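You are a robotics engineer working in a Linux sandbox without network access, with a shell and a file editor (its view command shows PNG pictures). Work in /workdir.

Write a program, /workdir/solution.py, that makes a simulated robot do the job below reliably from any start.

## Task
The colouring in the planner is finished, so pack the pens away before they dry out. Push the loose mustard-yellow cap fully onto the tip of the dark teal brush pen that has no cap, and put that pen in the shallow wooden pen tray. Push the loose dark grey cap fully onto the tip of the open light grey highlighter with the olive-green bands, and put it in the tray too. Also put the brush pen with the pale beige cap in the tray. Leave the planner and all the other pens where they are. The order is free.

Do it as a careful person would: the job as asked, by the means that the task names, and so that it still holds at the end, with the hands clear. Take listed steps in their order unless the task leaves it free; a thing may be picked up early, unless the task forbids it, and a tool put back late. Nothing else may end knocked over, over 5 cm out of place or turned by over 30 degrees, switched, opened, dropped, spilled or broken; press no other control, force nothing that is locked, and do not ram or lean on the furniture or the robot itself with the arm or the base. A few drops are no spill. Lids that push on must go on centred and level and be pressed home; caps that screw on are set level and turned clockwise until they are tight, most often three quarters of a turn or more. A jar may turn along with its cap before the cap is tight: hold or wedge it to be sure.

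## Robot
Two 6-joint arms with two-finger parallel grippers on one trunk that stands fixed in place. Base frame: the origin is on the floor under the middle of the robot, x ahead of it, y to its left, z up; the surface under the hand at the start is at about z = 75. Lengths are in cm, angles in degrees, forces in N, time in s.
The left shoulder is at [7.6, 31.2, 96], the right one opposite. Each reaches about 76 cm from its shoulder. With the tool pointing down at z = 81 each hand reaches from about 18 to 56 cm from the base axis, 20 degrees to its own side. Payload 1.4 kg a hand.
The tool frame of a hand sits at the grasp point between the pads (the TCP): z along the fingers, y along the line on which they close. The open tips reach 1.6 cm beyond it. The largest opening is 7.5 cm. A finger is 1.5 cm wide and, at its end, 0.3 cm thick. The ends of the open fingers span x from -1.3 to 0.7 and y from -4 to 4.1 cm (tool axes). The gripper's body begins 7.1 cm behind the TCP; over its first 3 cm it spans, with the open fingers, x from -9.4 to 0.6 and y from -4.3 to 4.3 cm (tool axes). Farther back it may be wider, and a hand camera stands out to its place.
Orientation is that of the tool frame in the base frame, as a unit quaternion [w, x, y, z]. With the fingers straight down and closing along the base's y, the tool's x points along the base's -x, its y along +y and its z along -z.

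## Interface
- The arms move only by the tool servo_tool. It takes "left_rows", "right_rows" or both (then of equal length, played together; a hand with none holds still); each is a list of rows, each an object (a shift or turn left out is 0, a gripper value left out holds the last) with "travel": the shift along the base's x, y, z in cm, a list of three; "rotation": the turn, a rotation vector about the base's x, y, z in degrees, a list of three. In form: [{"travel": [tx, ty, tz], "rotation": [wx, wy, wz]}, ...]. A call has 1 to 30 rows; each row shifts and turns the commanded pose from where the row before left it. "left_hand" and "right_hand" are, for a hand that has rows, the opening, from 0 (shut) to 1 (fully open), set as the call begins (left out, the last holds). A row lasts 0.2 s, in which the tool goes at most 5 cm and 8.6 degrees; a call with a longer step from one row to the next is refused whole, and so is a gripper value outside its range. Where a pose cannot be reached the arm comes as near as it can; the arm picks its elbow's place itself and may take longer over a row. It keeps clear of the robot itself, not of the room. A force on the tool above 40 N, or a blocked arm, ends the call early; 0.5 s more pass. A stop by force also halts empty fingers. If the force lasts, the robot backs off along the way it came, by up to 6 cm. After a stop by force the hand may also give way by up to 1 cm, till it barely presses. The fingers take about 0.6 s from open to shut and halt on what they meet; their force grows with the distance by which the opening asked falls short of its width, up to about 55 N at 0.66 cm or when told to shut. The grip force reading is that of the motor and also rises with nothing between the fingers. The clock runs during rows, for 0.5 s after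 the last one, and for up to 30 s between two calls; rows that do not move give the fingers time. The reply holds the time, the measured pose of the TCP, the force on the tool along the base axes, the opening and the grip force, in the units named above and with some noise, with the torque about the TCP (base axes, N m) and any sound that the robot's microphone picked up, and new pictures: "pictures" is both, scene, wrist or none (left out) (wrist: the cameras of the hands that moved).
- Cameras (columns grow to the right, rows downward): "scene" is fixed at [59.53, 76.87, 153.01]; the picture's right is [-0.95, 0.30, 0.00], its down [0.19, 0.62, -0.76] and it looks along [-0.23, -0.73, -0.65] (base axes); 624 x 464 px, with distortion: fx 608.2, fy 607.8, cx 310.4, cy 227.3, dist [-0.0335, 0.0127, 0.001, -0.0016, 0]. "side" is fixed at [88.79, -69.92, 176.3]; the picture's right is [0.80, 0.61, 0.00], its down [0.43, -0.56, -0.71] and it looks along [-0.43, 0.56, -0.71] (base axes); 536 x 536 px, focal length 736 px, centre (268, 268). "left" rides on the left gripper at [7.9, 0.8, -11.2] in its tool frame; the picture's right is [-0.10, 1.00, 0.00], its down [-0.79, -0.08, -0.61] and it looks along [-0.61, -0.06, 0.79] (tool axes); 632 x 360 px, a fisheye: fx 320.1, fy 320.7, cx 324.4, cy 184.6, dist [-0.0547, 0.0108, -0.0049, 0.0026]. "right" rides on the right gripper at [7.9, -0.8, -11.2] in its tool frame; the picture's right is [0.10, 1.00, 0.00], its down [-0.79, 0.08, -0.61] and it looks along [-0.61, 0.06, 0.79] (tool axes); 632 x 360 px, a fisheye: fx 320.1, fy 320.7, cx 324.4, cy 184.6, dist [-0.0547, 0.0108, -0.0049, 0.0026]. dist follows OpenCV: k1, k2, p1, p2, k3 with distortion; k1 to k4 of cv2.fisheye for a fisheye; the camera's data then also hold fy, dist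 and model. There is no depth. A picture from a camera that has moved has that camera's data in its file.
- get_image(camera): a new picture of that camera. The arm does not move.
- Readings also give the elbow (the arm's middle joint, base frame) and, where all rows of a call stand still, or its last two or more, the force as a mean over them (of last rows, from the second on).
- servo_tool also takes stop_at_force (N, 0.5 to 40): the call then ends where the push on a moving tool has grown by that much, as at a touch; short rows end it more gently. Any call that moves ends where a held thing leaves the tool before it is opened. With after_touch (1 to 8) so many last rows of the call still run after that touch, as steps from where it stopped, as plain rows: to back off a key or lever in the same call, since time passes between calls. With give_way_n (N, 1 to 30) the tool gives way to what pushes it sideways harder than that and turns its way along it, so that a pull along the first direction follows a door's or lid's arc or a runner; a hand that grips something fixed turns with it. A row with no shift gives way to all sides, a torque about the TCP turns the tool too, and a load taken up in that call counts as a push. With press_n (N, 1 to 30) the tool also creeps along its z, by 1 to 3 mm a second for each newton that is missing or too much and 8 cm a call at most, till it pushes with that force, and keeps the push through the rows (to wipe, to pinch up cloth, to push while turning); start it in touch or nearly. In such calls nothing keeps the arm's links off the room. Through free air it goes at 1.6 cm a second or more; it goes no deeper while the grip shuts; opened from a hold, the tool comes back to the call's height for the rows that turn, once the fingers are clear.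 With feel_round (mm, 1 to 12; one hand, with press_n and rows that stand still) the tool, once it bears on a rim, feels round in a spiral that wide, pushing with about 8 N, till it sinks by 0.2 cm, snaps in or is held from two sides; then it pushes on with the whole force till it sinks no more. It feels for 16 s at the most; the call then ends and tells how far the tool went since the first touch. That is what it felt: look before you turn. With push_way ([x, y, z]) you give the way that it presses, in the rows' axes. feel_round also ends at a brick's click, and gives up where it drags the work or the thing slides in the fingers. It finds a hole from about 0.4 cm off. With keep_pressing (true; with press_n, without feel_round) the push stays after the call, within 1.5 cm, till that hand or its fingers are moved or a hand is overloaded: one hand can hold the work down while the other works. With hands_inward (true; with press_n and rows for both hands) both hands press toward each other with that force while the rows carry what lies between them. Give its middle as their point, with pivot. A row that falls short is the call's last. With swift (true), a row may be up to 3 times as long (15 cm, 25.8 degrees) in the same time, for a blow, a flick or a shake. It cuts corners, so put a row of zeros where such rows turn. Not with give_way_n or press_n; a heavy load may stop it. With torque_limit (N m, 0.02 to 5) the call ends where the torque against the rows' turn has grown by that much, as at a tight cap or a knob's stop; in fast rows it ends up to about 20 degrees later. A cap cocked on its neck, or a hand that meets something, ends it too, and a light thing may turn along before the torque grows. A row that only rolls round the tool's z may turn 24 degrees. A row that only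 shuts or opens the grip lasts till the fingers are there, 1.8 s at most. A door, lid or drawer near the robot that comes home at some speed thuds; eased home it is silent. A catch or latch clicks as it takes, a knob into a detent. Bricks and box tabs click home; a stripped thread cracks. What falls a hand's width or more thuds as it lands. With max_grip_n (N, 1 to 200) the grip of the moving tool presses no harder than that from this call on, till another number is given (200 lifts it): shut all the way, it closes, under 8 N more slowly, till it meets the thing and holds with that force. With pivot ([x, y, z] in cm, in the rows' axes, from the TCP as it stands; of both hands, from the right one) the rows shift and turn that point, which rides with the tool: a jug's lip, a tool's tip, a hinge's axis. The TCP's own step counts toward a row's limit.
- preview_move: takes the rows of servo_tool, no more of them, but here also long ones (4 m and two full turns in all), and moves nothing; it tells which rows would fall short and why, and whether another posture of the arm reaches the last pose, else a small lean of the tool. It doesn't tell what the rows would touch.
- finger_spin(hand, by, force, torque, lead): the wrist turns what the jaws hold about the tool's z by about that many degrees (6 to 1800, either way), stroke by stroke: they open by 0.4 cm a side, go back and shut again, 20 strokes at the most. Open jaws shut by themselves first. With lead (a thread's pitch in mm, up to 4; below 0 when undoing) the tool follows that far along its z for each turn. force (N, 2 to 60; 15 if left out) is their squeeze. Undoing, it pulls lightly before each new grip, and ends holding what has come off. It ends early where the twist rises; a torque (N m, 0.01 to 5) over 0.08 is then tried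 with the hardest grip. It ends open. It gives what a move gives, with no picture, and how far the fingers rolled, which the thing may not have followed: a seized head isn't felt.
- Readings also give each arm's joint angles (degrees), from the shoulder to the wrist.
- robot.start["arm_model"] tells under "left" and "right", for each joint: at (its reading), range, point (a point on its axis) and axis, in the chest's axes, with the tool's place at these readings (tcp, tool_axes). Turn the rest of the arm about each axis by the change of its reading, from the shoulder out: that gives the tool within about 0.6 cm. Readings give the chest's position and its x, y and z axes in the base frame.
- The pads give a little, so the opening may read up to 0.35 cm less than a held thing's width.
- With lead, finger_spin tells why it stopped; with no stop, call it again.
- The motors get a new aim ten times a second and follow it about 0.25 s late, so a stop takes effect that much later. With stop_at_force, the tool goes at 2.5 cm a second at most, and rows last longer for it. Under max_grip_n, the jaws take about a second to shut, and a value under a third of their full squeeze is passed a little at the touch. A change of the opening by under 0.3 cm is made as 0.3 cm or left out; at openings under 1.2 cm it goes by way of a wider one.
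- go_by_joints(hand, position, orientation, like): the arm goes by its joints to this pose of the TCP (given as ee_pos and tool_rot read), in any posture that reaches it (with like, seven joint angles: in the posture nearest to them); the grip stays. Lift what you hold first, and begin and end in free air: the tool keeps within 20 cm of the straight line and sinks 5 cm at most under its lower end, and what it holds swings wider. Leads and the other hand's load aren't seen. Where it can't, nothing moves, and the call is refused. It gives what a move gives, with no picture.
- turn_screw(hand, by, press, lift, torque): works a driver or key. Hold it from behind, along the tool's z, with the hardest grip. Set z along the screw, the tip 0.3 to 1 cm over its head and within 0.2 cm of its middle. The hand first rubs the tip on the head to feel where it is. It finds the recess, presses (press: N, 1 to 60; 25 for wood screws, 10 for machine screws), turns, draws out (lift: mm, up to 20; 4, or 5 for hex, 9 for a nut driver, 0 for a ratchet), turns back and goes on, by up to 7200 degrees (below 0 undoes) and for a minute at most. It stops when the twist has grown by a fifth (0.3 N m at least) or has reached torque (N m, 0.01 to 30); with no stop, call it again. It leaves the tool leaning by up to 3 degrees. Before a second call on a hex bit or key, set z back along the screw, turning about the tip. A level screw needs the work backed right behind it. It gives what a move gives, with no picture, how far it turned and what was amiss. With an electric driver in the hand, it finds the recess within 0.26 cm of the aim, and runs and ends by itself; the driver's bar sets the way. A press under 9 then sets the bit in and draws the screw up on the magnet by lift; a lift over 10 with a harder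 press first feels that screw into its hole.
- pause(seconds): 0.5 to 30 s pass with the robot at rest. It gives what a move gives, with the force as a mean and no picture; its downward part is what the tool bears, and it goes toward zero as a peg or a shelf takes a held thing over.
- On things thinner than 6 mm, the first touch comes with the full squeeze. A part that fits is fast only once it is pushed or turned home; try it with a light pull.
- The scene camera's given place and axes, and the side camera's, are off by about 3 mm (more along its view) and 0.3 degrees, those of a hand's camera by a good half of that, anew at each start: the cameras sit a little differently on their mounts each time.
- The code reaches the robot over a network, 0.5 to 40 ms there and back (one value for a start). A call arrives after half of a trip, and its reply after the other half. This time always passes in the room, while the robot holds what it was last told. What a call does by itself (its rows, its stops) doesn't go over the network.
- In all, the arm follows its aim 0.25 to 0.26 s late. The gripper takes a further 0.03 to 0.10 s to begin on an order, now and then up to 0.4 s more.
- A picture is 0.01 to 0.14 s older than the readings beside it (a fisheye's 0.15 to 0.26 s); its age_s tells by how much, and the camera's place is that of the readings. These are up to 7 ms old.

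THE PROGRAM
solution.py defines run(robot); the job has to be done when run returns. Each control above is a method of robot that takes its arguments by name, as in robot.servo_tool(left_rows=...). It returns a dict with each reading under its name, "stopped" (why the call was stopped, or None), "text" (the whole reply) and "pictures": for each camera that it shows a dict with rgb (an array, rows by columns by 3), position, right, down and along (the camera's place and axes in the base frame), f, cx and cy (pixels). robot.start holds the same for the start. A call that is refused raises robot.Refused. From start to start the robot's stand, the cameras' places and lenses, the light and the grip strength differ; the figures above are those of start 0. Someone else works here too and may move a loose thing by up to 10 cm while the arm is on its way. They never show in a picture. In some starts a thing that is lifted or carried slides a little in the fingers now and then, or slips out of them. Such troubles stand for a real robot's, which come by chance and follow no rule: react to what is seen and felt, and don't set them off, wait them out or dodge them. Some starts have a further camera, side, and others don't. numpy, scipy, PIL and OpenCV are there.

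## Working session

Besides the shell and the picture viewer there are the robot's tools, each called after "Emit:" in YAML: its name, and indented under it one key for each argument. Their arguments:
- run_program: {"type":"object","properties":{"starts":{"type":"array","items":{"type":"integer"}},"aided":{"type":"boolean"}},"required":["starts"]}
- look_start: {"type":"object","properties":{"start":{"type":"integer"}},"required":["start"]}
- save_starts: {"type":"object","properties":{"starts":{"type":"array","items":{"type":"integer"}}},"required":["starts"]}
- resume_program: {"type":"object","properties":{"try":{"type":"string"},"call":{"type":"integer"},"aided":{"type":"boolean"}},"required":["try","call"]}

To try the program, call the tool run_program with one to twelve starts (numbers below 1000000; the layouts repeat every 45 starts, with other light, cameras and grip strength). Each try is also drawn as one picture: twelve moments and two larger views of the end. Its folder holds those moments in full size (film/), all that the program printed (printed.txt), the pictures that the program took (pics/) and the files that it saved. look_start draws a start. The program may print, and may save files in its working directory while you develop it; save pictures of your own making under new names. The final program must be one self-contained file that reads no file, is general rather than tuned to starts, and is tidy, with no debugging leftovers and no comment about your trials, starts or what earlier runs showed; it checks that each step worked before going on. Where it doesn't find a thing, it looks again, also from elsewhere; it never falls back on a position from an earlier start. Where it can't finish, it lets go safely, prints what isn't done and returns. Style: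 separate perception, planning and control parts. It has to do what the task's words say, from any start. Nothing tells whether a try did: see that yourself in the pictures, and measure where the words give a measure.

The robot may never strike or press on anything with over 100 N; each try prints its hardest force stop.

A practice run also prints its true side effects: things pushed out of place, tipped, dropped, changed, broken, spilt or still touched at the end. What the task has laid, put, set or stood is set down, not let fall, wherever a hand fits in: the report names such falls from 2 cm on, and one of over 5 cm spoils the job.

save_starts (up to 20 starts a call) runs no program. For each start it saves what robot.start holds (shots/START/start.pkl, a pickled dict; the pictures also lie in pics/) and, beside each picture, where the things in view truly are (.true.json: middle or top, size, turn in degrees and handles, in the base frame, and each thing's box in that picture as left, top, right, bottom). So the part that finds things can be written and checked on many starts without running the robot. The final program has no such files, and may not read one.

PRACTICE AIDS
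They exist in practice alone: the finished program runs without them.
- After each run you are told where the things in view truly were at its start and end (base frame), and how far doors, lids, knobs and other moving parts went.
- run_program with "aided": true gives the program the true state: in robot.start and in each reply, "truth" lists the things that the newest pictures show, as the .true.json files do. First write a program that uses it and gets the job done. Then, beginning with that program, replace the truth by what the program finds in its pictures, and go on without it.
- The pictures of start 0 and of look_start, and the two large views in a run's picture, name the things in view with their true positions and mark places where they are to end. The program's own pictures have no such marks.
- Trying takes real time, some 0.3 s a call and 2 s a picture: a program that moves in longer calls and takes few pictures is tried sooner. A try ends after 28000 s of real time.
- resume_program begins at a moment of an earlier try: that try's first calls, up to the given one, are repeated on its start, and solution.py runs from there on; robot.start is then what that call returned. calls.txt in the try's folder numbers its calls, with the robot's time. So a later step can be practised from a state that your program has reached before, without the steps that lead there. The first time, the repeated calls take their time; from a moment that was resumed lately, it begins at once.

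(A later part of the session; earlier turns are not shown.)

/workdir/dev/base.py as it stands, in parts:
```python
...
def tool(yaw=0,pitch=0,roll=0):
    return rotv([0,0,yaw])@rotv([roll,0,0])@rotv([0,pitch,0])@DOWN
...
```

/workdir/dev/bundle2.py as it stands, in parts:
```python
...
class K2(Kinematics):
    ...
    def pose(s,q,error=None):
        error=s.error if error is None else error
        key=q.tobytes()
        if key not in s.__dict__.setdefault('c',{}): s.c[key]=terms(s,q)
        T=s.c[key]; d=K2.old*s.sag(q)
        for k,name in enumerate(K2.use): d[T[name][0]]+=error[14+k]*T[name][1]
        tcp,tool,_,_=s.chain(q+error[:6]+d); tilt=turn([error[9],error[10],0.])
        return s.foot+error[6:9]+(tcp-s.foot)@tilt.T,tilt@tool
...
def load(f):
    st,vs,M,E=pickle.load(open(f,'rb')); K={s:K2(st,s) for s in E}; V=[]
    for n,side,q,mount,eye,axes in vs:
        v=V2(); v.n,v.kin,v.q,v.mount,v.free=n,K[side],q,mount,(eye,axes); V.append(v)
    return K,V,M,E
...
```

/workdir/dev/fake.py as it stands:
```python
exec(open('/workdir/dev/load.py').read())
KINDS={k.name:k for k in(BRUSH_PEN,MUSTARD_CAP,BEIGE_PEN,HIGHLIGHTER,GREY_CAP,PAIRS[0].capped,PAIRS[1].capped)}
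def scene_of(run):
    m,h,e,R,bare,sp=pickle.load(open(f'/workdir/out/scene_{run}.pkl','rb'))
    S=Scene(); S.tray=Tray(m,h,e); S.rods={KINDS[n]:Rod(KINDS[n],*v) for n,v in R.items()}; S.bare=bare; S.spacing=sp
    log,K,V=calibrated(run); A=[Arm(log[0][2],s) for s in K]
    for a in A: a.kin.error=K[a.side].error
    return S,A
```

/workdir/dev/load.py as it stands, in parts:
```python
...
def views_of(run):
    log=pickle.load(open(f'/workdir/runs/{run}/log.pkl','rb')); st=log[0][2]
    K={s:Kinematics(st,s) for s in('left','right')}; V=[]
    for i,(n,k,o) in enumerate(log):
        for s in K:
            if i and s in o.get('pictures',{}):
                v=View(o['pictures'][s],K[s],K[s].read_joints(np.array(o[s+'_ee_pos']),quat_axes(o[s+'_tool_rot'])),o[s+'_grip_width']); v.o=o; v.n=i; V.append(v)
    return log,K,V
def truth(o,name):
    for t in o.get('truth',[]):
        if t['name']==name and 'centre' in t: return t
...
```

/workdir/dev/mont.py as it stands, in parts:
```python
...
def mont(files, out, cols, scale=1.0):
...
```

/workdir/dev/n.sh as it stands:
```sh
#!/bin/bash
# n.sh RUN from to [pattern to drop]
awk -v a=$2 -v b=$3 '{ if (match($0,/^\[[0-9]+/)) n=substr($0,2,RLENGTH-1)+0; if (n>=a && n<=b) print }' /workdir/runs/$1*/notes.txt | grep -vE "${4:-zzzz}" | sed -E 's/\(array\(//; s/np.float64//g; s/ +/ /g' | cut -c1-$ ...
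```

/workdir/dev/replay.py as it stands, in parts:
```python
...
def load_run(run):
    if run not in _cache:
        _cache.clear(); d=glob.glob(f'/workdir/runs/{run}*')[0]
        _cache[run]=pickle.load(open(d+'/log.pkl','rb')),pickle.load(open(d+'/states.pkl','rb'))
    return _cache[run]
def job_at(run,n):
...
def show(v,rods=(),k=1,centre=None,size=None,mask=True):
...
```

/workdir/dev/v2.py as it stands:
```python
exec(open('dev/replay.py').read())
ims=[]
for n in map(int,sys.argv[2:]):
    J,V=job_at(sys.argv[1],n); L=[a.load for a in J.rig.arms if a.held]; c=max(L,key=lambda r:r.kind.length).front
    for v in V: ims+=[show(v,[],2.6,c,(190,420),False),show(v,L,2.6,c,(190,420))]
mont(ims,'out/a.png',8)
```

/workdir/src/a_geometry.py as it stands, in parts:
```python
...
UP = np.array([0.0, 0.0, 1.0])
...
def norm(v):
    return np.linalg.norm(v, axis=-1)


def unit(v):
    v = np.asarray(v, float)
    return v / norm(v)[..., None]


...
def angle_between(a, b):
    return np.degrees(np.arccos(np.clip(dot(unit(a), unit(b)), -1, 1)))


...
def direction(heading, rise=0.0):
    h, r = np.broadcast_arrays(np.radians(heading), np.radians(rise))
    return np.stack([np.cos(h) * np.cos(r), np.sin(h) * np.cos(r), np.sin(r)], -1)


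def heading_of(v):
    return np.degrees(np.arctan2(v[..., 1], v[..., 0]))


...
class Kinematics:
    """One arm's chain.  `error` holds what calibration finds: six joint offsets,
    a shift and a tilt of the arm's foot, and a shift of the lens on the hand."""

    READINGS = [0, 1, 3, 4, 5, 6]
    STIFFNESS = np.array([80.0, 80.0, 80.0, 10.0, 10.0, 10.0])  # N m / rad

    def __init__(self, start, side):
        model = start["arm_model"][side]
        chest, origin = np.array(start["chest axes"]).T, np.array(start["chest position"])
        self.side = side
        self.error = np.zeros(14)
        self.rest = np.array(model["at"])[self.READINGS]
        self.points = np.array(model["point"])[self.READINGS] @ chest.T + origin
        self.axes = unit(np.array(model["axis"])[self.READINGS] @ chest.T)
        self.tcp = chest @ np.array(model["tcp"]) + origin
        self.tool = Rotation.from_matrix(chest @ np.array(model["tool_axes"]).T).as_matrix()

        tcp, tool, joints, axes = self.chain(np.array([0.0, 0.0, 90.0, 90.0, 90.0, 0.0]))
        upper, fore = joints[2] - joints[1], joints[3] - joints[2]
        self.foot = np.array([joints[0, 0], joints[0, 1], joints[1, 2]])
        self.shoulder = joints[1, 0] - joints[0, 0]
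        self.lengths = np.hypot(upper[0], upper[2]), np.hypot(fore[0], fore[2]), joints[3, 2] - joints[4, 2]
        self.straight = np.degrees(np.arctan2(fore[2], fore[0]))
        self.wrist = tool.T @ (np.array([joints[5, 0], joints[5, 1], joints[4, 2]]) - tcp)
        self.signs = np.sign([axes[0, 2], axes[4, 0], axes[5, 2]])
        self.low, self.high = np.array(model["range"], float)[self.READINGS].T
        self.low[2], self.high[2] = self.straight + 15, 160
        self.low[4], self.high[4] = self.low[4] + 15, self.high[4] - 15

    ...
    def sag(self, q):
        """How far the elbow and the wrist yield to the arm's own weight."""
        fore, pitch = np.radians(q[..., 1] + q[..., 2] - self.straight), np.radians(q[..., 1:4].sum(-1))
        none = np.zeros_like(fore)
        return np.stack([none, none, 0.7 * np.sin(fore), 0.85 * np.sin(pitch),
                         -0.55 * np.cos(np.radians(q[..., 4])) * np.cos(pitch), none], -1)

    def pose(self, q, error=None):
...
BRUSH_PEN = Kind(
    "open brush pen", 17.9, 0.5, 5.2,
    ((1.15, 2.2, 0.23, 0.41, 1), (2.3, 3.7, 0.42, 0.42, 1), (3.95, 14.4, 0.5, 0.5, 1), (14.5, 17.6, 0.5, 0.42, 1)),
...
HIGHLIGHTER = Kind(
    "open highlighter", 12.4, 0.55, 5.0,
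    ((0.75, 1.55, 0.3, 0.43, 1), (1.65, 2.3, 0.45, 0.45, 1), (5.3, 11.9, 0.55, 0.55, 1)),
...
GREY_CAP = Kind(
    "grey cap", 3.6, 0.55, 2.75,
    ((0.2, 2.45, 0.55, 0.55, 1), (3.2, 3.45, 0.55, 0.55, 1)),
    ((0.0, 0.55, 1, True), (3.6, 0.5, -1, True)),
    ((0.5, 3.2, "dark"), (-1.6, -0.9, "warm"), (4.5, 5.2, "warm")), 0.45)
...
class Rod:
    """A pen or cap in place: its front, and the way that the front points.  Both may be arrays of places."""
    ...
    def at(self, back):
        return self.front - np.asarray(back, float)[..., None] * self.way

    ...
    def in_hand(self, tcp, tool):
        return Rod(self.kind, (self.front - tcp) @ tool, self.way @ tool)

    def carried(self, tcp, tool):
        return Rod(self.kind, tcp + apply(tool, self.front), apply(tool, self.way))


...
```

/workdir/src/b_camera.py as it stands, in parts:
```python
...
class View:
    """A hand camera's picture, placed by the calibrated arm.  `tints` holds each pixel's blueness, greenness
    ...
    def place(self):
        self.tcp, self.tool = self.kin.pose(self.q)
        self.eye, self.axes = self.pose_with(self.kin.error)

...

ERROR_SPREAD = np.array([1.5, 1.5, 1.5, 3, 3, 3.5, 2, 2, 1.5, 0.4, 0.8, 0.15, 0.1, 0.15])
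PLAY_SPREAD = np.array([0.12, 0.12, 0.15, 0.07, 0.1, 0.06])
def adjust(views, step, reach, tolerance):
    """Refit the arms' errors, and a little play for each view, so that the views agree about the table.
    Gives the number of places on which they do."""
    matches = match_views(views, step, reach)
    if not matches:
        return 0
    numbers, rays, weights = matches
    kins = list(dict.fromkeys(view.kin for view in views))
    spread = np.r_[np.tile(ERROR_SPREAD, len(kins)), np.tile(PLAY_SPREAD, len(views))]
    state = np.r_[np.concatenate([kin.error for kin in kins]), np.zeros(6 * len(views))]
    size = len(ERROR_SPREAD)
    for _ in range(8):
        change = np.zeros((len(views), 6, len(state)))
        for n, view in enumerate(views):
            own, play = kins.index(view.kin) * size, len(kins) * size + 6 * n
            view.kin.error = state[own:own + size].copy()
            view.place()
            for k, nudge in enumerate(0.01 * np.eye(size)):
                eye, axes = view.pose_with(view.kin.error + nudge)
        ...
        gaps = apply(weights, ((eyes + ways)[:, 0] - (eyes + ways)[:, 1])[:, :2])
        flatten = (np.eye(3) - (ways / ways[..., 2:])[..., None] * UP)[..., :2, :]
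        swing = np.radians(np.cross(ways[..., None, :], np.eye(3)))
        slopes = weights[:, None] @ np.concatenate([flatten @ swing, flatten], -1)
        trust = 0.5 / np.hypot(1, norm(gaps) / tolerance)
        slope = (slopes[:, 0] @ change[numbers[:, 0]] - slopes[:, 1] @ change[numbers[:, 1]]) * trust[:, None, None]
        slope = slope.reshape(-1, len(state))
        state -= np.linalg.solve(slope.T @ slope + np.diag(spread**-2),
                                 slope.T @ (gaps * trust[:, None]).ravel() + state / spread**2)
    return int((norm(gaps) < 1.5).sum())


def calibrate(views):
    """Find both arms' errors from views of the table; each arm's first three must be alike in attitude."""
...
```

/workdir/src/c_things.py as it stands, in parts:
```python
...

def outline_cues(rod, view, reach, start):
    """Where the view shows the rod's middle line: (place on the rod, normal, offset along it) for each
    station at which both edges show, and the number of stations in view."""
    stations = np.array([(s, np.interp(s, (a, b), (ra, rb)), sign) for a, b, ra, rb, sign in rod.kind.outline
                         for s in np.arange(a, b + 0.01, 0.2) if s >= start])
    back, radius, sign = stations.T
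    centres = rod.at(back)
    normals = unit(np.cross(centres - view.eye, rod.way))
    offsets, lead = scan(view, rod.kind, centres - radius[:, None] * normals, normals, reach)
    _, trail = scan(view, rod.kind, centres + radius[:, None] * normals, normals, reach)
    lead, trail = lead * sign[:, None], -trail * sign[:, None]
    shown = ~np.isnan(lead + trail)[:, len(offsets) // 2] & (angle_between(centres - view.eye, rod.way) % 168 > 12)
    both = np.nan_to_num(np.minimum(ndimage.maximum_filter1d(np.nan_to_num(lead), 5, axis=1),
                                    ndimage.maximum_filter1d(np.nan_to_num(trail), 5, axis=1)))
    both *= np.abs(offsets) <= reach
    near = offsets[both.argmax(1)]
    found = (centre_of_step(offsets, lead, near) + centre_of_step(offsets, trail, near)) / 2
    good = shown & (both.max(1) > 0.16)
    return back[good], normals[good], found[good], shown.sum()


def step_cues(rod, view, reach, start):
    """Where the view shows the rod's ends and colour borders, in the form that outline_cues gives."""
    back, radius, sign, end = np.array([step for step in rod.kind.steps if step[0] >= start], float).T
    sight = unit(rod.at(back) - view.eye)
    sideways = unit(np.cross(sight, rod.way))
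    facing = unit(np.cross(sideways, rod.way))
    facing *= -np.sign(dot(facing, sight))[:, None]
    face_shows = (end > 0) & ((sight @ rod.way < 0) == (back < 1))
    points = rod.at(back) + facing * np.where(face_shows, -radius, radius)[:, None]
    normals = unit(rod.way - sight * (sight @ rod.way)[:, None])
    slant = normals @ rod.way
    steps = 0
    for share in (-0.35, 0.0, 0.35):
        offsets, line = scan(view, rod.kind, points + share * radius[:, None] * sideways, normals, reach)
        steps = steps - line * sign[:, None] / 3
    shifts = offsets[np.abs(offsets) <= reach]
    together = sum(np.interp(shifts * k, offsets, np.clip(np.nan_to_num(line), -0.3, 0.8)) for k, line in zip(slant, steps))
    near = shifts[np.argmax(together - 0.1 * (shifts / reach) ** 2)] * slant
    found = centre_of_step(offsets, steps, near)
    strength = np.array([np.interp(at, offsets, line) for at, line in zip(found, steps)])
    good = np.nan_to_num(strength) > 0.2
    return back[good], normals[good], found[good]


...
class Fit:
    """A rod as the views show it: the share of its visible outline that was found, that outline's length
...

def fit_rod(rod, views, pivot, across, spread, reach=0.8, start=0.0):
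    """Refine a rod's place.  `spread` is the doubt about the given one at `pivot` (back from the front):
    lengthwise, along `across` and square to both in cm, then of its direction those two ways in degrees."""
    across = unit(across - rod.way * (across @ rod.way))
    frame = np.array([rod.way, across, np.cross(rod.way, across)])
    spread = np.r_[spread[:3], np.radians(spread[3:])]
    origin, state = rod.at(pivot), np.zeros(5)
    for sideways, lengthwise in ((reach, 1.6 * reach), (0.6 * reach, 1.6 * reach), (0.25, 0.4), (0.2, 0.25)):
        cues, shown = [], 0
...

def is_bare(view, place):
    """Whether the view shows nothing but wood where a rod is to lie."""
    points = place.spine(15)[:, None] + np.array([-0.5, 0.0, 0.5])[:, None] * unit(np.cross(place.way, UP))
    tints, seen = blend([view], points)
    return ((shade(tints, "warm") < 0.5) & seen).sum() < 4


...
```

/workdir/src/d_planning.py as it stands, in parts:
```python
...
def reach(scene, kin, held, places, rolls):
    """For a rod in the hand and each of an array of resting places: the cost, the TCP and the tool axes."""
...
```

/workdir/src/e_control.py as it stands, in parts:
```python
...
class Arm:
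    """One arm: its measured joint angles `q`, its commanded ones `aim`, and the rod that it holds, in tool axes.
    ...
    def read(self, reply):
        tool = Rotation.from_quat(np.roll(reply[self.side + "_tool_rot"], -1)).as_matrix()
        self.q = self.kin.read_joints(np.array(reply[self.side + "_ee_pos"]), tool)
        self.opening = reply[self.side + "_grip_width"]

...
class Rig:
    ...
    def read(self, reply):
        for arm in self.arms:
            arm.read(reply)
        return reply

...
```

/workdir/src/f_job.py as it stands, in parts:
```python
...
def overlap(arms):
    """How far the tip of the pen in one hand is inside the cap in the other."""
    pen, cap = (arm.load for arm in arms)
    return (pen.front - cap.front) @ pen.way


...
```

```bash
cd /workdir; W=200 dev/n.sh 014_start1 133 175 "glide"; echo; W=200 dev/n.sh 014_start3 90 135 "glide" | grep -v "load"
```

```text
[135 t298] load open highlighter mid [28.04 26.24 80.44] hd -60.6 rise 13.8 sup 1.00 [1.8 1.8] 7 in hand [0. 0.02 0.97] 5.06 [ 1. -0. 0.02] T [27.8, 25.8, 80.4]), 3.0, 75)
[135 t298] load grey cap mid [32.44 18.16 82.97] hd 118.6 rise -16.1 sup 0.88 [0. 1.4] 3 in hand [ 0.28 -0.05 0.84] 2.73 [0.5 0.01 0.86] T [32.3, 17.9, 83. ]), 30.0, 79)
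[135 t298] gap 1.54 miss 0.23 skew 2.4
[139 t305] load open highlighter mid [28. 26.17 80.37] hd -59.4 rise 15.1 sup 1.00 [1.8 2. ] 6 in hand [0. 0.04 1.03] 5.08 [ 1. -0.01 -0.01] T [27.8, 25.8, 80.4]), 3.0, 75)
[139 t305] load grey cap mid [32.13 18.9 82.61] hd 119.1 rise -13.7 sup 0.92 [1. 1.4] 3 in hand [ 0.35 -0.04 0.8 ] 2.72 [0.5 0.01 0.87] T [32.1, 18.7, 82.6]), 32.0, 81)
[139 t305] gap 0.66 miss 0.11 skew 2.0
[140 t306] overlap -0.05 miss 0.11 skew 0.3
[142 t310] overlap 0.78 miss 0.13 skew 0.1
[143 t312] overlap 1.35 miss 0.07 skew 0.1
[145 t315] overlap 2.00 miss 0.06 skew 0.5
[146 t316] press 3.0 gap -2.12 [] strain 2.8 1.0 dq 0.1 0.1
[147 t318] press 6.0 gap -2.31 [] strain 5.5 2.1 dq 0.3 0.4
[148 t319] press 8.0 gap -2.44 [] strain 7.3 2.8 dq 0.4 0.3
[149 t320] press 10.0 gap -2.52 [] strain 9.2 3.3 dq 0.5 0.4
[150 t321] press 12.0 gap -2.63 [] strain 11.1 4.0 dq 0.6 0.4
[151 t322] press 14.0 gap -2.77 [] strain 12.9 4.7 dq 0.7 0.6
[152 t323] press 16.0 gap -2.90 [] strain 14.7 5.4 dq 0.8 1.0
[153 t324] press 18.0 gap -2.98 [] strain 16.6 6.0 dq 0.9 1.1
[154 t326] press 9.0 gap -2.56 [] strain 8.2 3.0 dq 0.5 1.0
[155 t328] press 0.0 gap -1.98 [] strain 0.2 0.2 dq 0.2 0.2
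[155 t328] overlap 1.98 miss 0.08 skew 0.7
[156 t329] press -2.5 gap -1.59 [] strain 2.2 0.7 dq 0.3 0.3
[156 t329] overlap 1.59 miss 0.17 skew 1.1
[157 t331] press 0.0 gap -2.03 [] strain 0.2 0.3 dq 0.2 0.3
[158 t331] load open highlighter mid [27.88 26.3 80.31] hd -59.8 rise 14.4 sup 0.82 [1. 4.4] 4 in hand [0. 0.02 1.03] 5.03 [ 1. -0.01 -0.01] T [27.7, 26. , 80.3]), 5.0, 76)
[158 t331] load grey cap mid [30.92 21.27 81.76] hd 121.4 rise -14.6 sup 0.93 [1.2 1.4] 3 in hand [ 0.27 -0.05 0.84] 2.68 [0.52 0.01 0.86] T [30.8, 21. , 81.8]), 32.0, 80)
[158 t331] gap -1.95 miss 0.09 skew 1.2
[161 t336] load capped highlighter mid [28.45 25.02 80.53] hd -58.6 rise 12.0 sup 0.85 [2.6 4.4] 4 in hand [0. 0.09 1.21] 7.04 [ 1. -0.05 0.02] T [27.7, 26. , 80.3]), 5.0, 76)
[161 t336] PUT left capped highlighter mid [ 32.69 -11.95 76.05] hd 179.5 rise -0.0
[164 t348] load capped highlighter mid [ 31.83 -12. 80.82] hd 179.3 rise -0.3 sup 0.93 [2.6] 2 in hand [-0. 0.08 1.23] 7.99 [ 1. -0.04 0.02] T [ 34.3, -12.2, 80.9]), -93.0, 89)
[164 t348] rim [32.96 -5. ] 0.5 plain 0.16 [ 0.2 -0.2]
[167 t353] load capped highlighter mid [ 33.92 -12.25 78.26] hd -179.6 rise 1.3 sup 0.93 [2.6] 3 in hand [0.01 0.1 1.29] 7.09 [ 1. -0.05 -0. ] T [ 35.5, -12.4, 78.4]), -92.0, 89)
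[167 t353] rim [33.06 -5. ] 1.0 plain 0.17 [0.1 0. ]

[90 t218] gap 1.31 miss 0.07 skew 1.5
[94 t224] gap 0.66 miss 0.09 skew 1.4
[96 t228] overlap -0.09 miss 0.06 skew 0.1
[98 t232] overlap 0.80 miss 0.17 skew 0.1
[100 t235] overlap 1.36 miss 0.08 skew 0.2
[101 t237] overlap 2.31 miss 0.03 skew 0.4
[102 t238] press 3.0 gap -2.47 [] strain 2.9 1.0 dq 0.2 0.2
[103 t240] press 6.0 gap -2.62 [] strain 5.8 2.2 dq 0.4 0.2
[104 t241] press 8.0 gap -2.78 [] strain 7.7 2.9 dq 0.5 0.3
[105 t242] press 10.0 gap -2.87 [] strain 9.6 3.6 dq 0.7 0.4
[106 t243] press 12.0 gap -2.99 [] strain 11.5 4.3 dq 0.8 0.5
[107 t244] MSG None snap ['heard: snap']
[107 t244] press 14.0 gap -3.14 ['snap'] strain 13.5 5.1 dq 0.9 0.5
[108 t246] press 7.0 gap -2.83 ['snap'] strain 6.6 2.4 dq 0.6 0.4
[109 t248] press 0.0 gap -2.34 ['snap'] strain 0.4 0.3 dq 0.4 0.3
[109 t248] overlap 2.34 miss 0.15 skew 0.3
[110 t249] press -2.5 gap -2.02 ['snap'] strain 2.5 1.0 dq 0.3 0.3
[110 t249] overlap 2.02 miss 0.25 skew 0.4
[111 t250] press 0.0 gap -2.34 ['snap'] strain 0.5 0.4 dq 0.5 0.4
[112 t251] gap -2.74 miss 0.09 skew 2.7
[115 t256] PUT left capped highlighter mid [33.37 -7.15 76.05] hd -179.7 rise -0.0
[119 t269] rim [33.23 -0.1 ] 1.8 plain 0.12 [-0.1 -0.1]
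[122 t274] rim [33.33 -0.1 ] 1.8 plain 0.13 [0.1 0. ]
[132 t292] spot capped highlighter mid [33.64 -7.29 76.05] hd -177.7 rise -0.0 sure 1.00 moved [ 0.08 -0.05 0. ] T [34. , -7.2, 76.1]), -89.0, 90)
[132 t292] TAKE mustard cap left back 4.0 way [-1. -0. -0.]
[134 t301] spot mustard cap mid [37.58 28.19 75.61] hd 0.2 rise -0.0 sure 0.95 moved [ 0.21 0.11 -0. ] T [37.6, 28. , 75.6]), -90.0, 91)
```

```bash
cd /workdir; cat > dev/t31.py <<'EOF'
exec(open('dev/replay.py').read())
NAMES = {"open brush pen": "ochre brush pen", "mustard cap": "ochre pen cap", "open highlighter": "olive highlighter", "grey cap": "olive highlighter cap"}
for run in sys.argv[1:]:
    log,states=load_run(run)
    for n,tag,s in states:
        s=pickle.loads(s)
        if tag=='look' and all(s['held']) and len(log[n][2].get('pictures',{}))==2:
            out=f'{run} {n}'
            for side,e,h in sorted(zip(('left','right'),s['err'],s['held']),key=lambda x:'cap' in x[2][0]):
                if h[0] not in NAMES: continue
                A=Arm(log[0][2],side); A.kin.error=e; A.read(log[n][2]); t=truth(log[n][2],NAMES[h[0]])
                out+=f" | {h[0][-5:]} {t and t['centre']} yaw {t and t['yaw']} tilt {t and t['tilt']} hand x {heading_of(A.pose[1][:,0]):.0f}"
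            print(out)
print(log[n][2]['truth'][0] if 'truth' in log[n][2] else '')
EOF
python3 dev/t31.py 014_start0 014_start1 014_start2 014_start3; python3 dev/v2.py 014_start1 139 158
```

```text
014_start0 83 | ghter [42.8, -10.9, 80.9] yaw -85.0 tilt 75 hand x 175 | y cap [33.1, -7.8, 82.7] yaw 4.0 tilt 75 hand x -41
014_start0 87 | ghter [43.7, -10.4, 80.6] yaw -84.0 tilt 79 hand x 180 | y cap [33.9, -8.6, 83.1] yaw 12.0 tilt 80 hand x -44
014_start0 91 | ghter [43.7, -10.4, 80.6] yaw -85.0 tilt 79 hand x 180 | y cap [34.7, -8.4, 82.6] yaw 6.0 tilt 77 hand x -44
014_start0 118 | ghter [44.6, 25.6, 81.1] yaw -39.0 tilt 83 hand x -128 | y cap [37.6, 18.0, 83.0] yaw -28.0 tilt 76 hand x -3
014_start0 123 | ghter [44.0, 25.9, 81.2] yaw -38.0 tilt 90 hand x -124 | y cap [37.7, 18.6, 82.6] yaw -30.0 tilt 77 hand x -5
014_start0 127 | ghter [44.0, 25.9, 81.3] yaw -38.0 tilt 90 hand x -124 | y cap [38.2, 19.4, 81.1] yaw -51.0 tilt 91 hand x -8
014_start0 131 | ghter [44.0, 25.9, 81.3] yaw -38.0 tilt 90 hand x -124 | y cap [38.2, 19.6, 82.2] yaw -59.0 tilt 97 hand x -10
014_start0 135 | ghter [44.0, 25.9, 81.3] yaw -38.0 tilt 90 hand x -124 | y cap [38.1, 19.7, 81.9] yaw -53.0 tilt 95 hand x -5
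014_start0 139 | ghter [44.0, 25.9, 81.3] yaw -38.0 tilt 90 hand x -124 | y cap [38.3, 19.4, 81.8] yaw -51.0 tilt 95 hand x -4
014_start0 143 | ghter [44.1, 25.9, 81.3] yaw -38.0 tilt 90 hand x -124 | y cap [39.5, 18.8, 81.1] yaw -43.0 tilt 92 hand x 1
014_start0 257 | h pen [41.1, -29.0, 82.3] yaw 20.0 tilt 104 hand x 75 | d cap [44.4, -16.5, 79.2] yaw 157.0 tilt 102 hand x -105
014_start0 261 | h pen [41.0, -29.0, 81.6] yaw 20.0 tilt 104 hand x 75 | d cap [44.0, -17.5, 79.4] yaw 158.0 tilt 102 hand x -105
014_start0 265 | h pen [40.9, -29.0, 81.6] yaw 20.0 tilt 104 hand x 75 | d cap [43.9, -18.1, 79.9] yaw 159.0 tilt 101 hand x -104
014_start0 269 | h pen [40.9, -29.0, 81.6] yaw 20.0 tilt 104 hand x 75 | d cap [43.6, -18.1, 78.7] yaw 164.0 tilt 92 hand x -104
014_start0 273 | h pen [40.9, -29.0, 81.6] yaw 20.0 tilt 104 hand x 75 | d cap [43.7, -18.0, 79.1] yaw 165.0 tilt 90 hand x -105
014_start0 287 | h pen [37.9, -29.0, 80.7] yaw 17.0 tilt 104 hand x 73 | d cap [42.0, -16.3, 79.0] yaw 160.0 tilt 91 hand x -108
014_start0 293 | h pen [37.8, -29.1, 81.7] yaw 21.0 tilt 105 hand x 74 | d cap [41.1, -17.8, 79.5] yaw 165.0 tilt 83 hand x -110
014_start0 297 | h pen [37.8, -29.1, 81.7] yaw 21.0 tilt 105 hand x 74 | d cap [40.9, -18.3, 79.5] yaw 175.0 tilt 69 hand x -113
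014_start0 301 | h pen [37.8, -29.1, 81.7] yaw 21.0 tilt 105 hand x 74 | d cap [41.0, -18.3, 79.6] yaw 174.0 tilt 69 hand x -114
014_start0 305 | h pen [37.8, -29.1, 81.7] yaw 21.0 tilt 105 hand x 74 | d cap [40.7, -18.4, 79.4] yaw 174.0 tilt 69 hand x -114
014_start0 308 | h pen [37.8, -29.1, 81.7] yaw 21.0 tilt 105 hand x 74 | d cap [41.0, -18.3, 79.5] yaw 170.0 tilt 75 hand x -112
014_start0 312 | h pen [37.8, -29.1, 81.7] yaw 21.0 tilt 105 hand x 74 | d cap [41.1, -18.2, 79.6] yaw 177.0 tilt 63 hand x -116
014_start1 83 | ghter [26.4, 28.0, 80.5] yaw 3.0 tilt 76 hand x -47 | y cap [34.0, 21.0, 83.4] yaw 28.0 tilt 73 hand x 171
014_start1 87 | ghter [26.1, 28.5, 80.4] yaw 3.0 tilt 75 hand x -46 | y cap [32.9, 21.4, 83.1] yaw 34.0 tilt 77 hand x 175
014_start1 91 | ghter [26.1, 28.5, 80.4] yaw 3.0 tilt 75 hand x -46 | y cap [31.9, 22.4, 82.9] yaw 36.0 tilt 78 hand x 176
014_start1 95 | ghter [26.1, 28.5, 80.4] yaw 3.0 tilt 75 hand x -46 | y cap [32.1, 22.7, 82.5] yaw 32.0 tilt 76 hand x 174
014_start1 99 | ghter [26.1, 28.5, 80.4] yaw 3.0 tilt 75 hand x -46 | y cap [31.9, 22.8, 82.6] yaw 39.0 tilt 80 hand x 178
014_start1 103 | ghter [26.1, 28.5, 80.4] yaw 3.0 tilt 75 hand x -46 | y cap [32.1, 22.7, 82.8] yaw 35.0 tilt 78 hand x 175
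014_start1 107 | ghter [26.1, 28.6, 80.4] yaw 3.0 tilt 75 hand x -46 | y cap [31.9, 22.7, 82.4] yaw 42.0 tilt 81 hand x 180
014_start1 132 | ghter [28.2, 26.0, 80.6] yaw 1.0 tilt 73 hand x -61 | y cap [33.3, 17.0, 83.2] yaw 27.0 tilt 78 hand x 168
014_start1 135 | ghter [27.8, 25.8, 80.4] yaw 3.0 tilt 75 hand x -60 | y cap [32.3, 17.9, 83.0] yaw 30.0 tilt 79 hand x 170
014_start1 139 | ghter [27.8, 25.8, 80.4] yaw 3.0 tilt 75 hand x -60 | y cap [32.1, 18.7, 82.6] yaw 32.0 tilt 81 hand x 171
014_start1 158 | ghter [27.7, 26.0, 80.3] yaw 5.0 tilt 76 hand x -60 | y cap [30.8, 21.0, 81.8] yaw 32.0 tilt 80 hand x 172
014_start2 79 | ghter [41.6, 18.4, 80.7] yaw 5.0 tilt 78 hand x -72 | y cap [43.2, 7.5, 84.2] yaw 14.0 tilt 76 hand x 150
014_start2 83 | ghter [41.6, 18.2, 80.4] yaw 3.0 tilt 73 hand x -70 | y cap [42.6, 8.6, 83.6] yaw 15.0 tilt 77 hand x 151
014_start2 87 | ghter [41.6, 18.2, 80.4] yaw 3.0 tilt 73 hand x -70 | y cap [42.3, 9.3, 83.3] yaw 15.0 tilt 77 hand x 151
014_start2 91 | ghter [41.6, 18.2, 80.4] yaw 3.0 tilt 73 hand x -70 | y cap [42.6, 8.5, 83.8] yaw 15.0 tilt 75 hand x 151
014_start2 93 | ghter [41.6, 18.2, 80.4] yaw 3.0 tilt 73 hand x -70 | y cap [42.4, 9.3, 83.5] yaw 15.0 tilt 75 hand x 151
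014_start2 97 | ghter [41.6, 18.2, 80.4] yaw 3.0 tilt 73 hand x -70 | y cap [42.3, 9.3, 83.5] yaw 15.0 tilt 76 hand x 151
014_start2 100 | ghter [41.6, 18.2, 80.4] yaw 3.0 tilt 73 hand x -70 | y cap [42.4, 9.3, 83.4] yaw 15.0 tilt 76 hand x 151
014_start2 106 | ghter [41.7, 21.0, 81.0] yaw 4.0 tilt 73 hand x -70 | y cap [43.0, 10.3, 84.0] yaw 15.0 tilt 76 hand x 151
014_start2 110 | ghter [41.5, 21.2, 80.4] yaw 4.0 tilt 73 hand x -69 | y cap [42.6, 11.5, 83.5] yaw 15.0 tilt 77 hand x 151
014_start2 114 | ghter [41.6, 21.2, 80.4] yaw 4.0 tilt 73 hand x -69 | y cap [42.3, 12.3, 83.2] yaw 16.0 tilt 77 hand x 151
014_start2 118 | ghter [41.6, 21.2, 80.4] yaw 4.0 tilt 73 hand x -69 | y cap [42.5, 12.3, 83.4] yaw 15.0 tilt 76 hand x 151
014_start2 120 | ghter [41.6, 21.2, 80.4] yaw 4.0 tilt 73 hand x -69 | y cap [42.4, 12.3, 83.5] yaw 15.0 tilt 76 hand x 151
014_start2 124 | ghter [41.6, 21.2, 80.5] yaw 4.0 tilt 73 hand x -69 | y cap [42.5, 12.3, 83.5] yaw 15.0 tilt 76 hand x 151
014_start2 128 | ghter [41.6, 21.2, 80.5] yaw 4.0 tilt 73 hand x -69 | y cap [42.5, 12.3, 83.5] yaw 15.0 tilt 77 hand x 151
014_start2 260 | h pen [38.3, 26.4, 83.0] yaw -164.0 tilt 90 hand x -74 | d cap [41.3, 14.1, 81.8] yaw 15.0 tilt 88 hand x 106
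014_start2 265 | h pen [37.9, 26.3, 81.6] yaw -163.0 tilt 89 hand x -74 | d cap [41.0, 14.9, 81.7] yaw 15.0 tilt 88 hand x 105
014_start2 269 | h pen [37.9, 26.4, 81.7] yaw -163.0 tilt 89 hand x -74 | d cap [41.0, 15.0, 81.8] yaw 15.0 tilt 88 hand x 106
014_start2 273 | h pen [37.9, 26.4, 81.7] yaw -164.0 tilt 89 hand x -74 | d cap [41.0, 15.1, 81.9] yaw 15.0 tilt 88 hand x 106
014_start2 277 | h pen [37.9, 26.4, 81.7] yaw -164.0 tilt 89 hand x -74 | d cap [40.7, 15.2, 81.7] yaw 15.0 tilt 88 hand x 106
014_start2 281 | h pen [37.9, 26.4, 81.8] yaw -164.0 tilt 89 hand x -74 | d cap [41.0, 15.1, 81.9] yaw 16.0 tilt 88 hand x 106
014_start2 285 | h pen [37.9, 26.5, 81.8] yaw -164.0 tilt 89 hand x -74 | d cap [41.1, 15.2, 82.0] yaw 16.0 tilt 88 hand x 106
014_start3 84 | ghter [31.3, 29.0, 80.5] yaw 23.0 tilt 76 hand x -61 | y cap [36.3, 20.0, 83.1] yaw -149.0 tilt 74 hand x 166
014_start3 90 | ghter [31.2, 29.1, 80.4] yaw 24.0 tilt 77 hand x -61 | y cap [35.7, 21.3, 82.8] yaw -149.0 tilt 75 hand x 166
014_start3 94 | ghter [31.2, 29.1, 80.4] yaw 24.0 tilt 77 hand x -60 | y cap [35.4, 21.9, 82.6] yaw -147.0 tilt 74 hand x 168
014_start3 112 | ghter [31.2, 29.0, 80.4] yaw 24.0 tilt 76 hand x -60 | y cap [34.0, 24.4, 81.8] yaw -146.0 tilt 74 hand x 169
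014_start3 213 | h pen [37.4, -29.3, 82.1] yaw 18.0 tilt 105 hand x 75 | d cap [41.1, -16.5, 79.1] yaw 161.0 tilt 103 hand x -105
014_start3 219 | h pen [37.4, -28.8, 81.1] yaw 18.0 tilt 104 hand x 75 | d cap [40.8, -17.4, 78.9] yaw 162.0 tilt 102 hand x -105
014_start3 223 | h pen [37.4, -28.8, 81.1] yaw 18.0 tilt 104 hand x 75 | d cap [40.4, -17.7, 78.5] yaw 164.0 tilt 92 hand x -105
{'name': 'ochre brush pen', 'centre': [36.9, -29.2, 81.4], 'size': [1.0, 1.0, 17.9], 'yaw': 17.0, 'tilt': 104, 'foot_top_z': [78.6, 84.3]}
```

View /workdir/out/a.png

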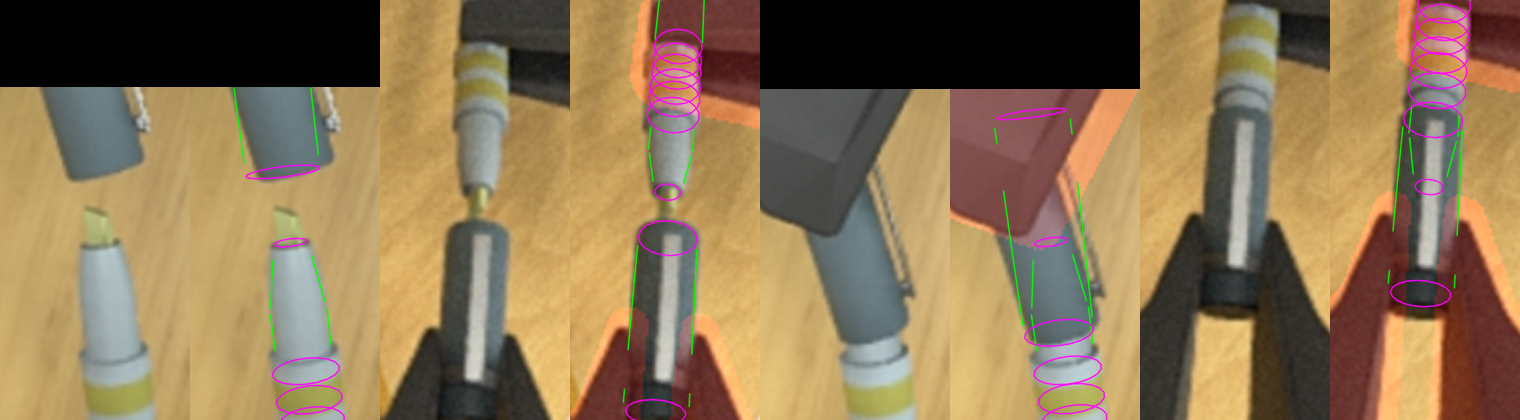

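```bash
cd /workdir; mkdir -p old; cp -r src old/src_014; python3 - <<'EOF'
import re
def sub(f,a,b):
    s=open(f).read(); assert s.count(a)==1,(f,a,s.count(a)); open(f,'w').write(s.replace(a,b))
A='src/a_geometry.py'; B='src/b_camera.py'; C='src/c_things.py'
sub(A,'''    STIFFNESS = np.array([80.0, 80.0, 80.0, 10.0, 10.0, 10.0])  # N m / rad
''','''    STIFFNESS = np.array([80.0, 80.0, 80.0, 10.0, 10.0, 10.0])  # N m / rad
    USUAL_ERROR = np.array([0, 0, 0.4, 0, 0, 0, 0, 0, -0.14, 0, -0.86, 0, 0, 0])
''')
sub(A,"self.error = np.zeros(14)","self.error = self.USUAL_ERROR.copy()")
sub(A,'''        """How far the elbow and the wrist yield to the arm's own weight."""
        fore, pitch = np.radians(q[..., 1] + q[..., 2] - self.straight), np.radians(q[..., 1:4].sum(-1))
        none = np.zeros_like(fore)
        return np.stack([none, none, 0.7 * np.sin(fore), 0.85 * np.sin(pitch),
                         -0.55 * np.cos(np.radians(q[..., 4])) * np.cos(pitch), none], -1)
''','''        """How far the joints yield to the arm's own weight, unseen by the motors."""
        upper, fore, pitch = np.moveaxis(np.radians(np.cumsum(q[..., 1:4], -1) - [0, self.straight, 0]), -1, 0)
        none = np.zeros_like(fore)
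        return np.stack([none, 0.47 * np.sin(upper), 0.3 * np.sin(fore), 0.63 * np.sin(pitch),
                         -0.27 * np.cos(np.radians(q[..., 4])) * np.cos(pitch), none], -1)
''')
sub(A,'"open brush pen", 17.9, 0.5, 5.2,','"open brush pen", 17.9, 0.5, 4.9,')
sub(A,'"open highlighter", 12.4, 0.55, 5.0,','"open highlighter", 12.4, 0.55, 4.3,')
sub(B,"ERROR_SPREAD = np.array([1.5, 1.5, 1.5, 3, 3, 3.5, 2, 2, 1.5, 0.4, 0.8, 0.15, 0.1, 0.15])","ERROR_SPREAD = np.array([1, 0.35, 0.35, 3, 3, 3.5, 2, 2, 0.3, 0.18, 0.18, 0.14, 0.12, 0.14])")
sub(B,'''    state = np.r_[np.concatenate([kin.error for kin in kins]), np.zeros(6 * len(views))]
''','''    usual = np.r_[np.tile(Kinematics.USUAL_ERROR, len(kins)), np.zeros(6 * len(views))]
    state = np.r_[np.concatenate([kin.error for kin in kins]), np.zeros(6 * len(views))]
''')
sub(B,"+ state / spread**2)","+ (state - usual) / spread**2)")

sub(C,'''def outline_cues(rod, view, reach, start):''','''def outline_cues(rod, view, reach, free):''')
sub(C,'''for s in np.arange(a, b + 0.01, 0.2) if s >= start])
    back, radius, sign = stations.T''','''for s in np.arange(a, b + 0.01, 0.2)])
    back, radius, sign = stations.T''')
sub(C,'''    shown = ~np.isnan(lead + trail)[:, len(offsets) // 2] & (angle_between(centres - view.eye, rod.way) % 168 > 12)
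''','''    shown = ~np.isnan(lead + trail)[:, len(offsets) // 2] & (angle_between(centres - view.eye, rod.way) % 168 > 12)
    shown &= (free[0] < back) & (back < free[1])
''')
sub(C,"def step_cues(rod, view, reach, start):","def step_cues(rod, view, reach, free):")
sub(C,"np.array([step for step in rod.kind.steps if step[0] >= start], float).T","np.array(rod.kind.steps, float).T")
sub(C,'''        steps = steps - line * sign[:, None] / 3
''','''        steps = steps - line * (sign * (free[0] < back) * (back < free[1]))[:, None] / 3
''')
s=open(C).read()
a=s.index("def fit_rod("); b=s.index("def is_bare(")
s=s[:a]+'''def fit_rod(rod, views, pivot, across, spread, reach=(0.8, 1.3), free=(-1, np.inf)):
    """Refine a rod's place.  `spread` is the doubt about the given one at `pivot` (back from the front):
    lengthwise, along `across` and square to both in cm, then of its direction those two ways in degrees.
    `reach` is how far to seek sideways and lengthwise, `free` the stretch of the rod that nothing covers."""
    across = unit(across - rod.way * (across @ rod.way))
    frame = np.array([rod.way, across, np.cross(rod.way, across)])
    spread = np.r_[spread[:3], np.radians(spread[3:])]
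    origin, state = rod.at(pivot), np.zeros(5)
    for sideways, lengthwise in (reach, (0.6 * reach[0], reach[1]), (0.25, 0.4), (0.2, 0.25)):
        cues, shown = [], 0
        for number, view in enumerate(views):
            *line, count = outline_cues(rod, view, sideways, free)
            shown += count
            for found, mark, error in ((line, number, 2.0), (step_cues(rod, view, lengthwise, free), -1, 1.0)):
                error *= 0.012 + 0.2 * norm(origin - view.eye) / view.lens[0, 0]
                cues += [(back, *normal, offset, error, mark) for back, normal, offset in zip(*found)]
        if not cues:
            return Fit(rod, 0.0, np.zeros(len(views)), 0)
        cues = np.array(cues)
        normals, (offsets, errors, marks) = cues[:, 1:4] @ frame.T, cues[:, 4:].T
        slope = np.c_[normals, normals[:, 1:] * (pivot - cues[:, :1])]
        wanted = offsets + slope @ state
        slope[marks < 0, 1:] = 0
        wanted[marks < 0] = (offsets + slope @ state)[marks < 0]
        for tolerance in sideways * np.array([2, 1, 0.5, 0.25, 0.2]):
            trust = 1 / errors**2 / (1 + ((wanted - slope @ state) / max(tolerance, 0.07)) ** 2) ** 2
            state = np.linalg.solve((slope.T * trust) @ slope + np.diag(spread**-2), (slope.T * trust) @ wanted)
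        way = unit(np.r_[1, state[3:]] @ frame)
        rod = Rod(rod.kind, origin + state[:3] @ frame + pivot * way, way)
    agree = np.abs(wanted - slope @ state) < np.where(marks < 0, 0.25, 0.08 + errors)
    lengths = 0.2 * np.array([(agree & (marks == number)).sum() for number in range(len(views))])
    return Fit(rod, min((agree & (marks >= 0)).sum() / max(shown, 1), 1.0), lengths, int((agree & (marks < 0)).sum()))


def fit_resting(rod, views, level=True):
    """Refine a rod at rest.  Unless it is known to be `level`, its height and slope are found too."""
    if rod.standing:
        return fit_rod(rod, views, 0.0, direction(0), (0.02, 1, 1, 0.1, 0.1))
    height, slope = (0.002, 0.01) if level else (0.7, 4)
    return fit_rod(rod, views, rod.kind.length / 2, np.cross(rod.way, UP), (1.5, 1, height, 8, slope))


def fit_held(held, view):
    """Refine a rod that the pads hold by their own hand's view, which tells how far it has slid along itself."""
    fits = []
    for slide in (0.0, -0.7, 0.7, -1.4, 1.4):
        rod = Rod(held.kind, held.at(slide), held.way).carried(view.tcp, view.tool)
        fit = fit_rod(rod, [view], held.pad_place + slide, view.tool[:, 1], (0.5, 0.1, 0.002, 1.0, 0.01), (0.5, 0.45))
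        fits.append((fit.good * (fit.anchors + 4 * fit.support - 0.4 * abs(slide)), fit))
    return max(fits, key=lambda entry: entry[0])[1]


def fit_facing(held, own, other, covered):
    """Refine a rod that the pads hold by both hands' views; its front is `covered` this far.  The other hand's
    view tells how it has swung between the pads, if it shows enough of it."""
    rod, free = held.carried(own.tcp, own.tool), (covered, held.pad_place - 0.85)
    for swing in (2.0, 12.0):
        fit = fit_rod(rod, [own, other], 1.0, own.tool[:, 1], (0.03, 1.5, 1.5, 3.0, swing), (1.2, 0.25), free)
        if fit.lengths[1] < 1.1:
            break
    return fit


'''+s[b:]
open(C,'w').write(s)
EOF
cat > dev/t32.py <<'EOF'
# test the mating fits on logged pictures, from the hold that was planned
exec(open('dev/replay.py').read())
NAMES = {"open brush pen": "ochre brush pen", "mustard cap": "ochre pen cap", "open highlighter": "olive highlighter", "grey cap": "olive highlighter cap"}
def recal(run):
    fn=f'out/recal_{run}.pkl'
    if not os.path.exists(fn):
        log,K,V=views_of(run); V=V[:14]; calibrate(V); pickle.dump([K[s].error for s in ('left','right')],open(fn,'wb'))
    return pickle.load(open(fn,'rb'))
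def look2(J,rep):
    return [View(rep['pictures'][a.side],a.kin,a.q,a.opening) for a in J.rig.arms]
ims=[]
for spec in sys.argv[1:]:
    run,ns=spec.split(':'); log,states=load_run(run); E=recal(run)
    first={}
    for n,tag,s in states:
        for h in pickle.loads(s)['held']:
            if h and tag=='look': first.setdefault(h[0],[]).append((n,h))
    for n in map(int,ns.split(',')):
        J,_=job_at(run,n); arms=J.rig.arms
        for a,e in zip(arms,E):
            a.kin.error=e; H=first[a.held.kind.name]; ns_=[m for m,h in H]
            i=ns_.index(n)
            while i>0 and ns_[i]-ns_[i-1]<45 and not ('TAKE' in open(glob.glob(f'runs/{run}*/notes.txt')[0]).read() and False): i-=1
            h=H[i][1]; k=a.held.kind; w=unit(h[2]*[1,0,1]); w=w if k is GREY_CAP else direction(0,round(np.degrees(np.arcsin(w[2]))/12)*12)
            r=Rod(k,h[1],h[2]); back=r.pad_place
            a.held=Rod(k,(np.array([0,0,1.03]) if k is not GREY_CAP else r.at(back)*[1,0,1])+back*w,w)
        V=look2(J,log[n][2]); order=sorted((0,1),key=lambda i:'cap' in arms[i].held.kind.name); out=[]
        for i in order:
            f=fit_held(arms[i].held,V[i]); 
            if f.good: arms[i].held=f.rod.in_hand(*arms[i].pose)
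        ov=overlap([arms[i] for i in order])
        for i,cov in zip(order,(ov+0.3,-1 if ov<0 else 0.1)):
            f=fit_facing(arms[i].held,V[i],V[1-i],cov); t=truth(log[n][2],NAMES[f.rod.kind.name]); out.append(f)
            d=f.rod.in_hand(*arms[i].pose)
            print(f"   {f.rod.kind.name[-9:]} back {arms[i].held.pad_place:.2f} sup {f.support:.2f} len {f.lengths} anch {f.anchors} moved {d.at(1)-arms[i].held.at(1)} swing {np.degrees(np.arcsin(d.way[2])-np.arcsin(arms[i].held.way[2])):.1f} yaw {np.degrees(d.way[1]):.1f} rise {np.degrees(np.arcsin(f.rod.way[2])):.1f} true {t and t['tilt']}")
        p,c=out[0].rod,out[1].rod
        print(run,n,f'gap {(c.front-p.front)@p.way:.2f} miss {norm(np.cross(c.front-p.front,p.way)):.2f} skew {angle_between(p.way,-c.way):.1f}')
        for i in order: ims.append(show(V[i],[p,c],2.6,p.front,(190,330),False))
mont(ims,'out/a.png',8)
EOF
time python3 dev/t32.py 014_start1:135,139,158 014_start3:94,112,219,223 014_start2:269
```

```text
   ghlighter back 9.28 sup 0.80 len [2.4 2.4] anch 1 moved [-0.   -0.01  0.01] swing -0.4 yaw -0.2 rise 14.9 true 75
   grey cap back 2.74 sup 1.00 len [1.4 0.2] anch 0 moved [-0.09  0.    0.07] swing 0.0 yaw -0.2 rise -11.6 true 79
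014_start1 135 gap -2.67 miss 0.40 skew 7.8
   ghlighter back 9.34 sup 0.80 len [2.4 2.4] anch 1 moved [-0.01 -0.01  0.  ] swing -0.2 yaw -0.1 rise 14.8 true 75
   grey cap back 2.78 sup 1.00 len [1.4 1. ] anch 0 moved [-0.07  0.    0.06] swing -0.1 yaw -0.2 rise -9.1 true 81
014_start1 139 gap -3.63 miss 0.25 skew 9.9
   ghlighter back 8.77 sup 0.71 len [1.  1.4] anch 0 moved [-0.   -0.05 -0.27] swing -3.3 yaw -0.5 rise 16.7 true 76
   grey cap back 2.74 sup 1.00 len [1.4 1.8] anch 0 moved [-0.08  0.    0.07] swing -1.0 yaw -0.2 rise -10.0 true 80
014_start1 158 gap -5.73 miss 0.13 skew 10.7
   ghlighter back 5.11 sup 1.00 len [1.8 1.8] anch 10 moved [ 0.    0.   -0.01] swing 0.7 yaw 0.2 rise 12.7 true 77
   grey cap back 2.53 sup 1.00 len [1.2 1.2] anch 2 moved [ 0.12 -0.02 -0.18] swing -0.3 yaw 0.1 rise -15.4 true 74
014_start3 94 gap 0.61 miss 0.06 skew 3.7
   ghlighter back 5.09 sup 0.00 len [0. 0.] anch 6 moved [0.01 0.   0.  ] swing -0.0 yaw 0.0 rise 13.3 true 76
   grey cap back 3.02 sup 1.00 len [1.8 2. ] anch 0 moved [ 0.22 -0.02 -0.19] swing -0.3 yaw 0.4 rise -15.2 true 74
014_start3 112 gap -2.90 miss 0.06 skew 3.7
   brush pen back 12.47 sup 0.33 len [1.8 0.6] anch 0 moved [-0.    0.12  0.04] swing -0.0 yaw 0.2 rise -14.3 true 104
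   stard cap back 4.08 sup 1.00 len [2.2 0.8] anch 1 moved [ 0.02 -0.02 -0.25] swing 0.2 yaw -0.0 rise 11.6 true 102
014_start3 219 gap -6.32 miss 0.72 skew 2.8
   brush pen back 12.47 sup 0.36 len [1.8 0.8] anch 0 moved [-0.    0.13  0.06] swing 0.0 yaw 0.2 rise -14.3 true 104
   stard cap back 4.08 sup 1.00 len [2.2 1. ] anch 1 moved [ 0.01 -0.02 -0.31] swing -0.1 yaw 0.1 rise 2.4 true 92
014_start3 223 gap -6.57 miss 0.20 skew 11.9
   brush pen back 5.37 sup 1.00 len [3.  1.4] anch 2 moved [-0.    0.    0.02] swing -0.1 yaw 0.3 rise 0.6 true 89
   stard cap back 4.05 sup 1.00 len [2.4 0.6] anch 3 moved [-0.04 -0.02  0.27] swing 0.0 yaw 0.1 rise -1.7 true 88
014_start2 269 gap 0.84 miss 0.07 skew 1.1
real	0m24.641s
user	0m28.679s
sys	0m1.662s
```

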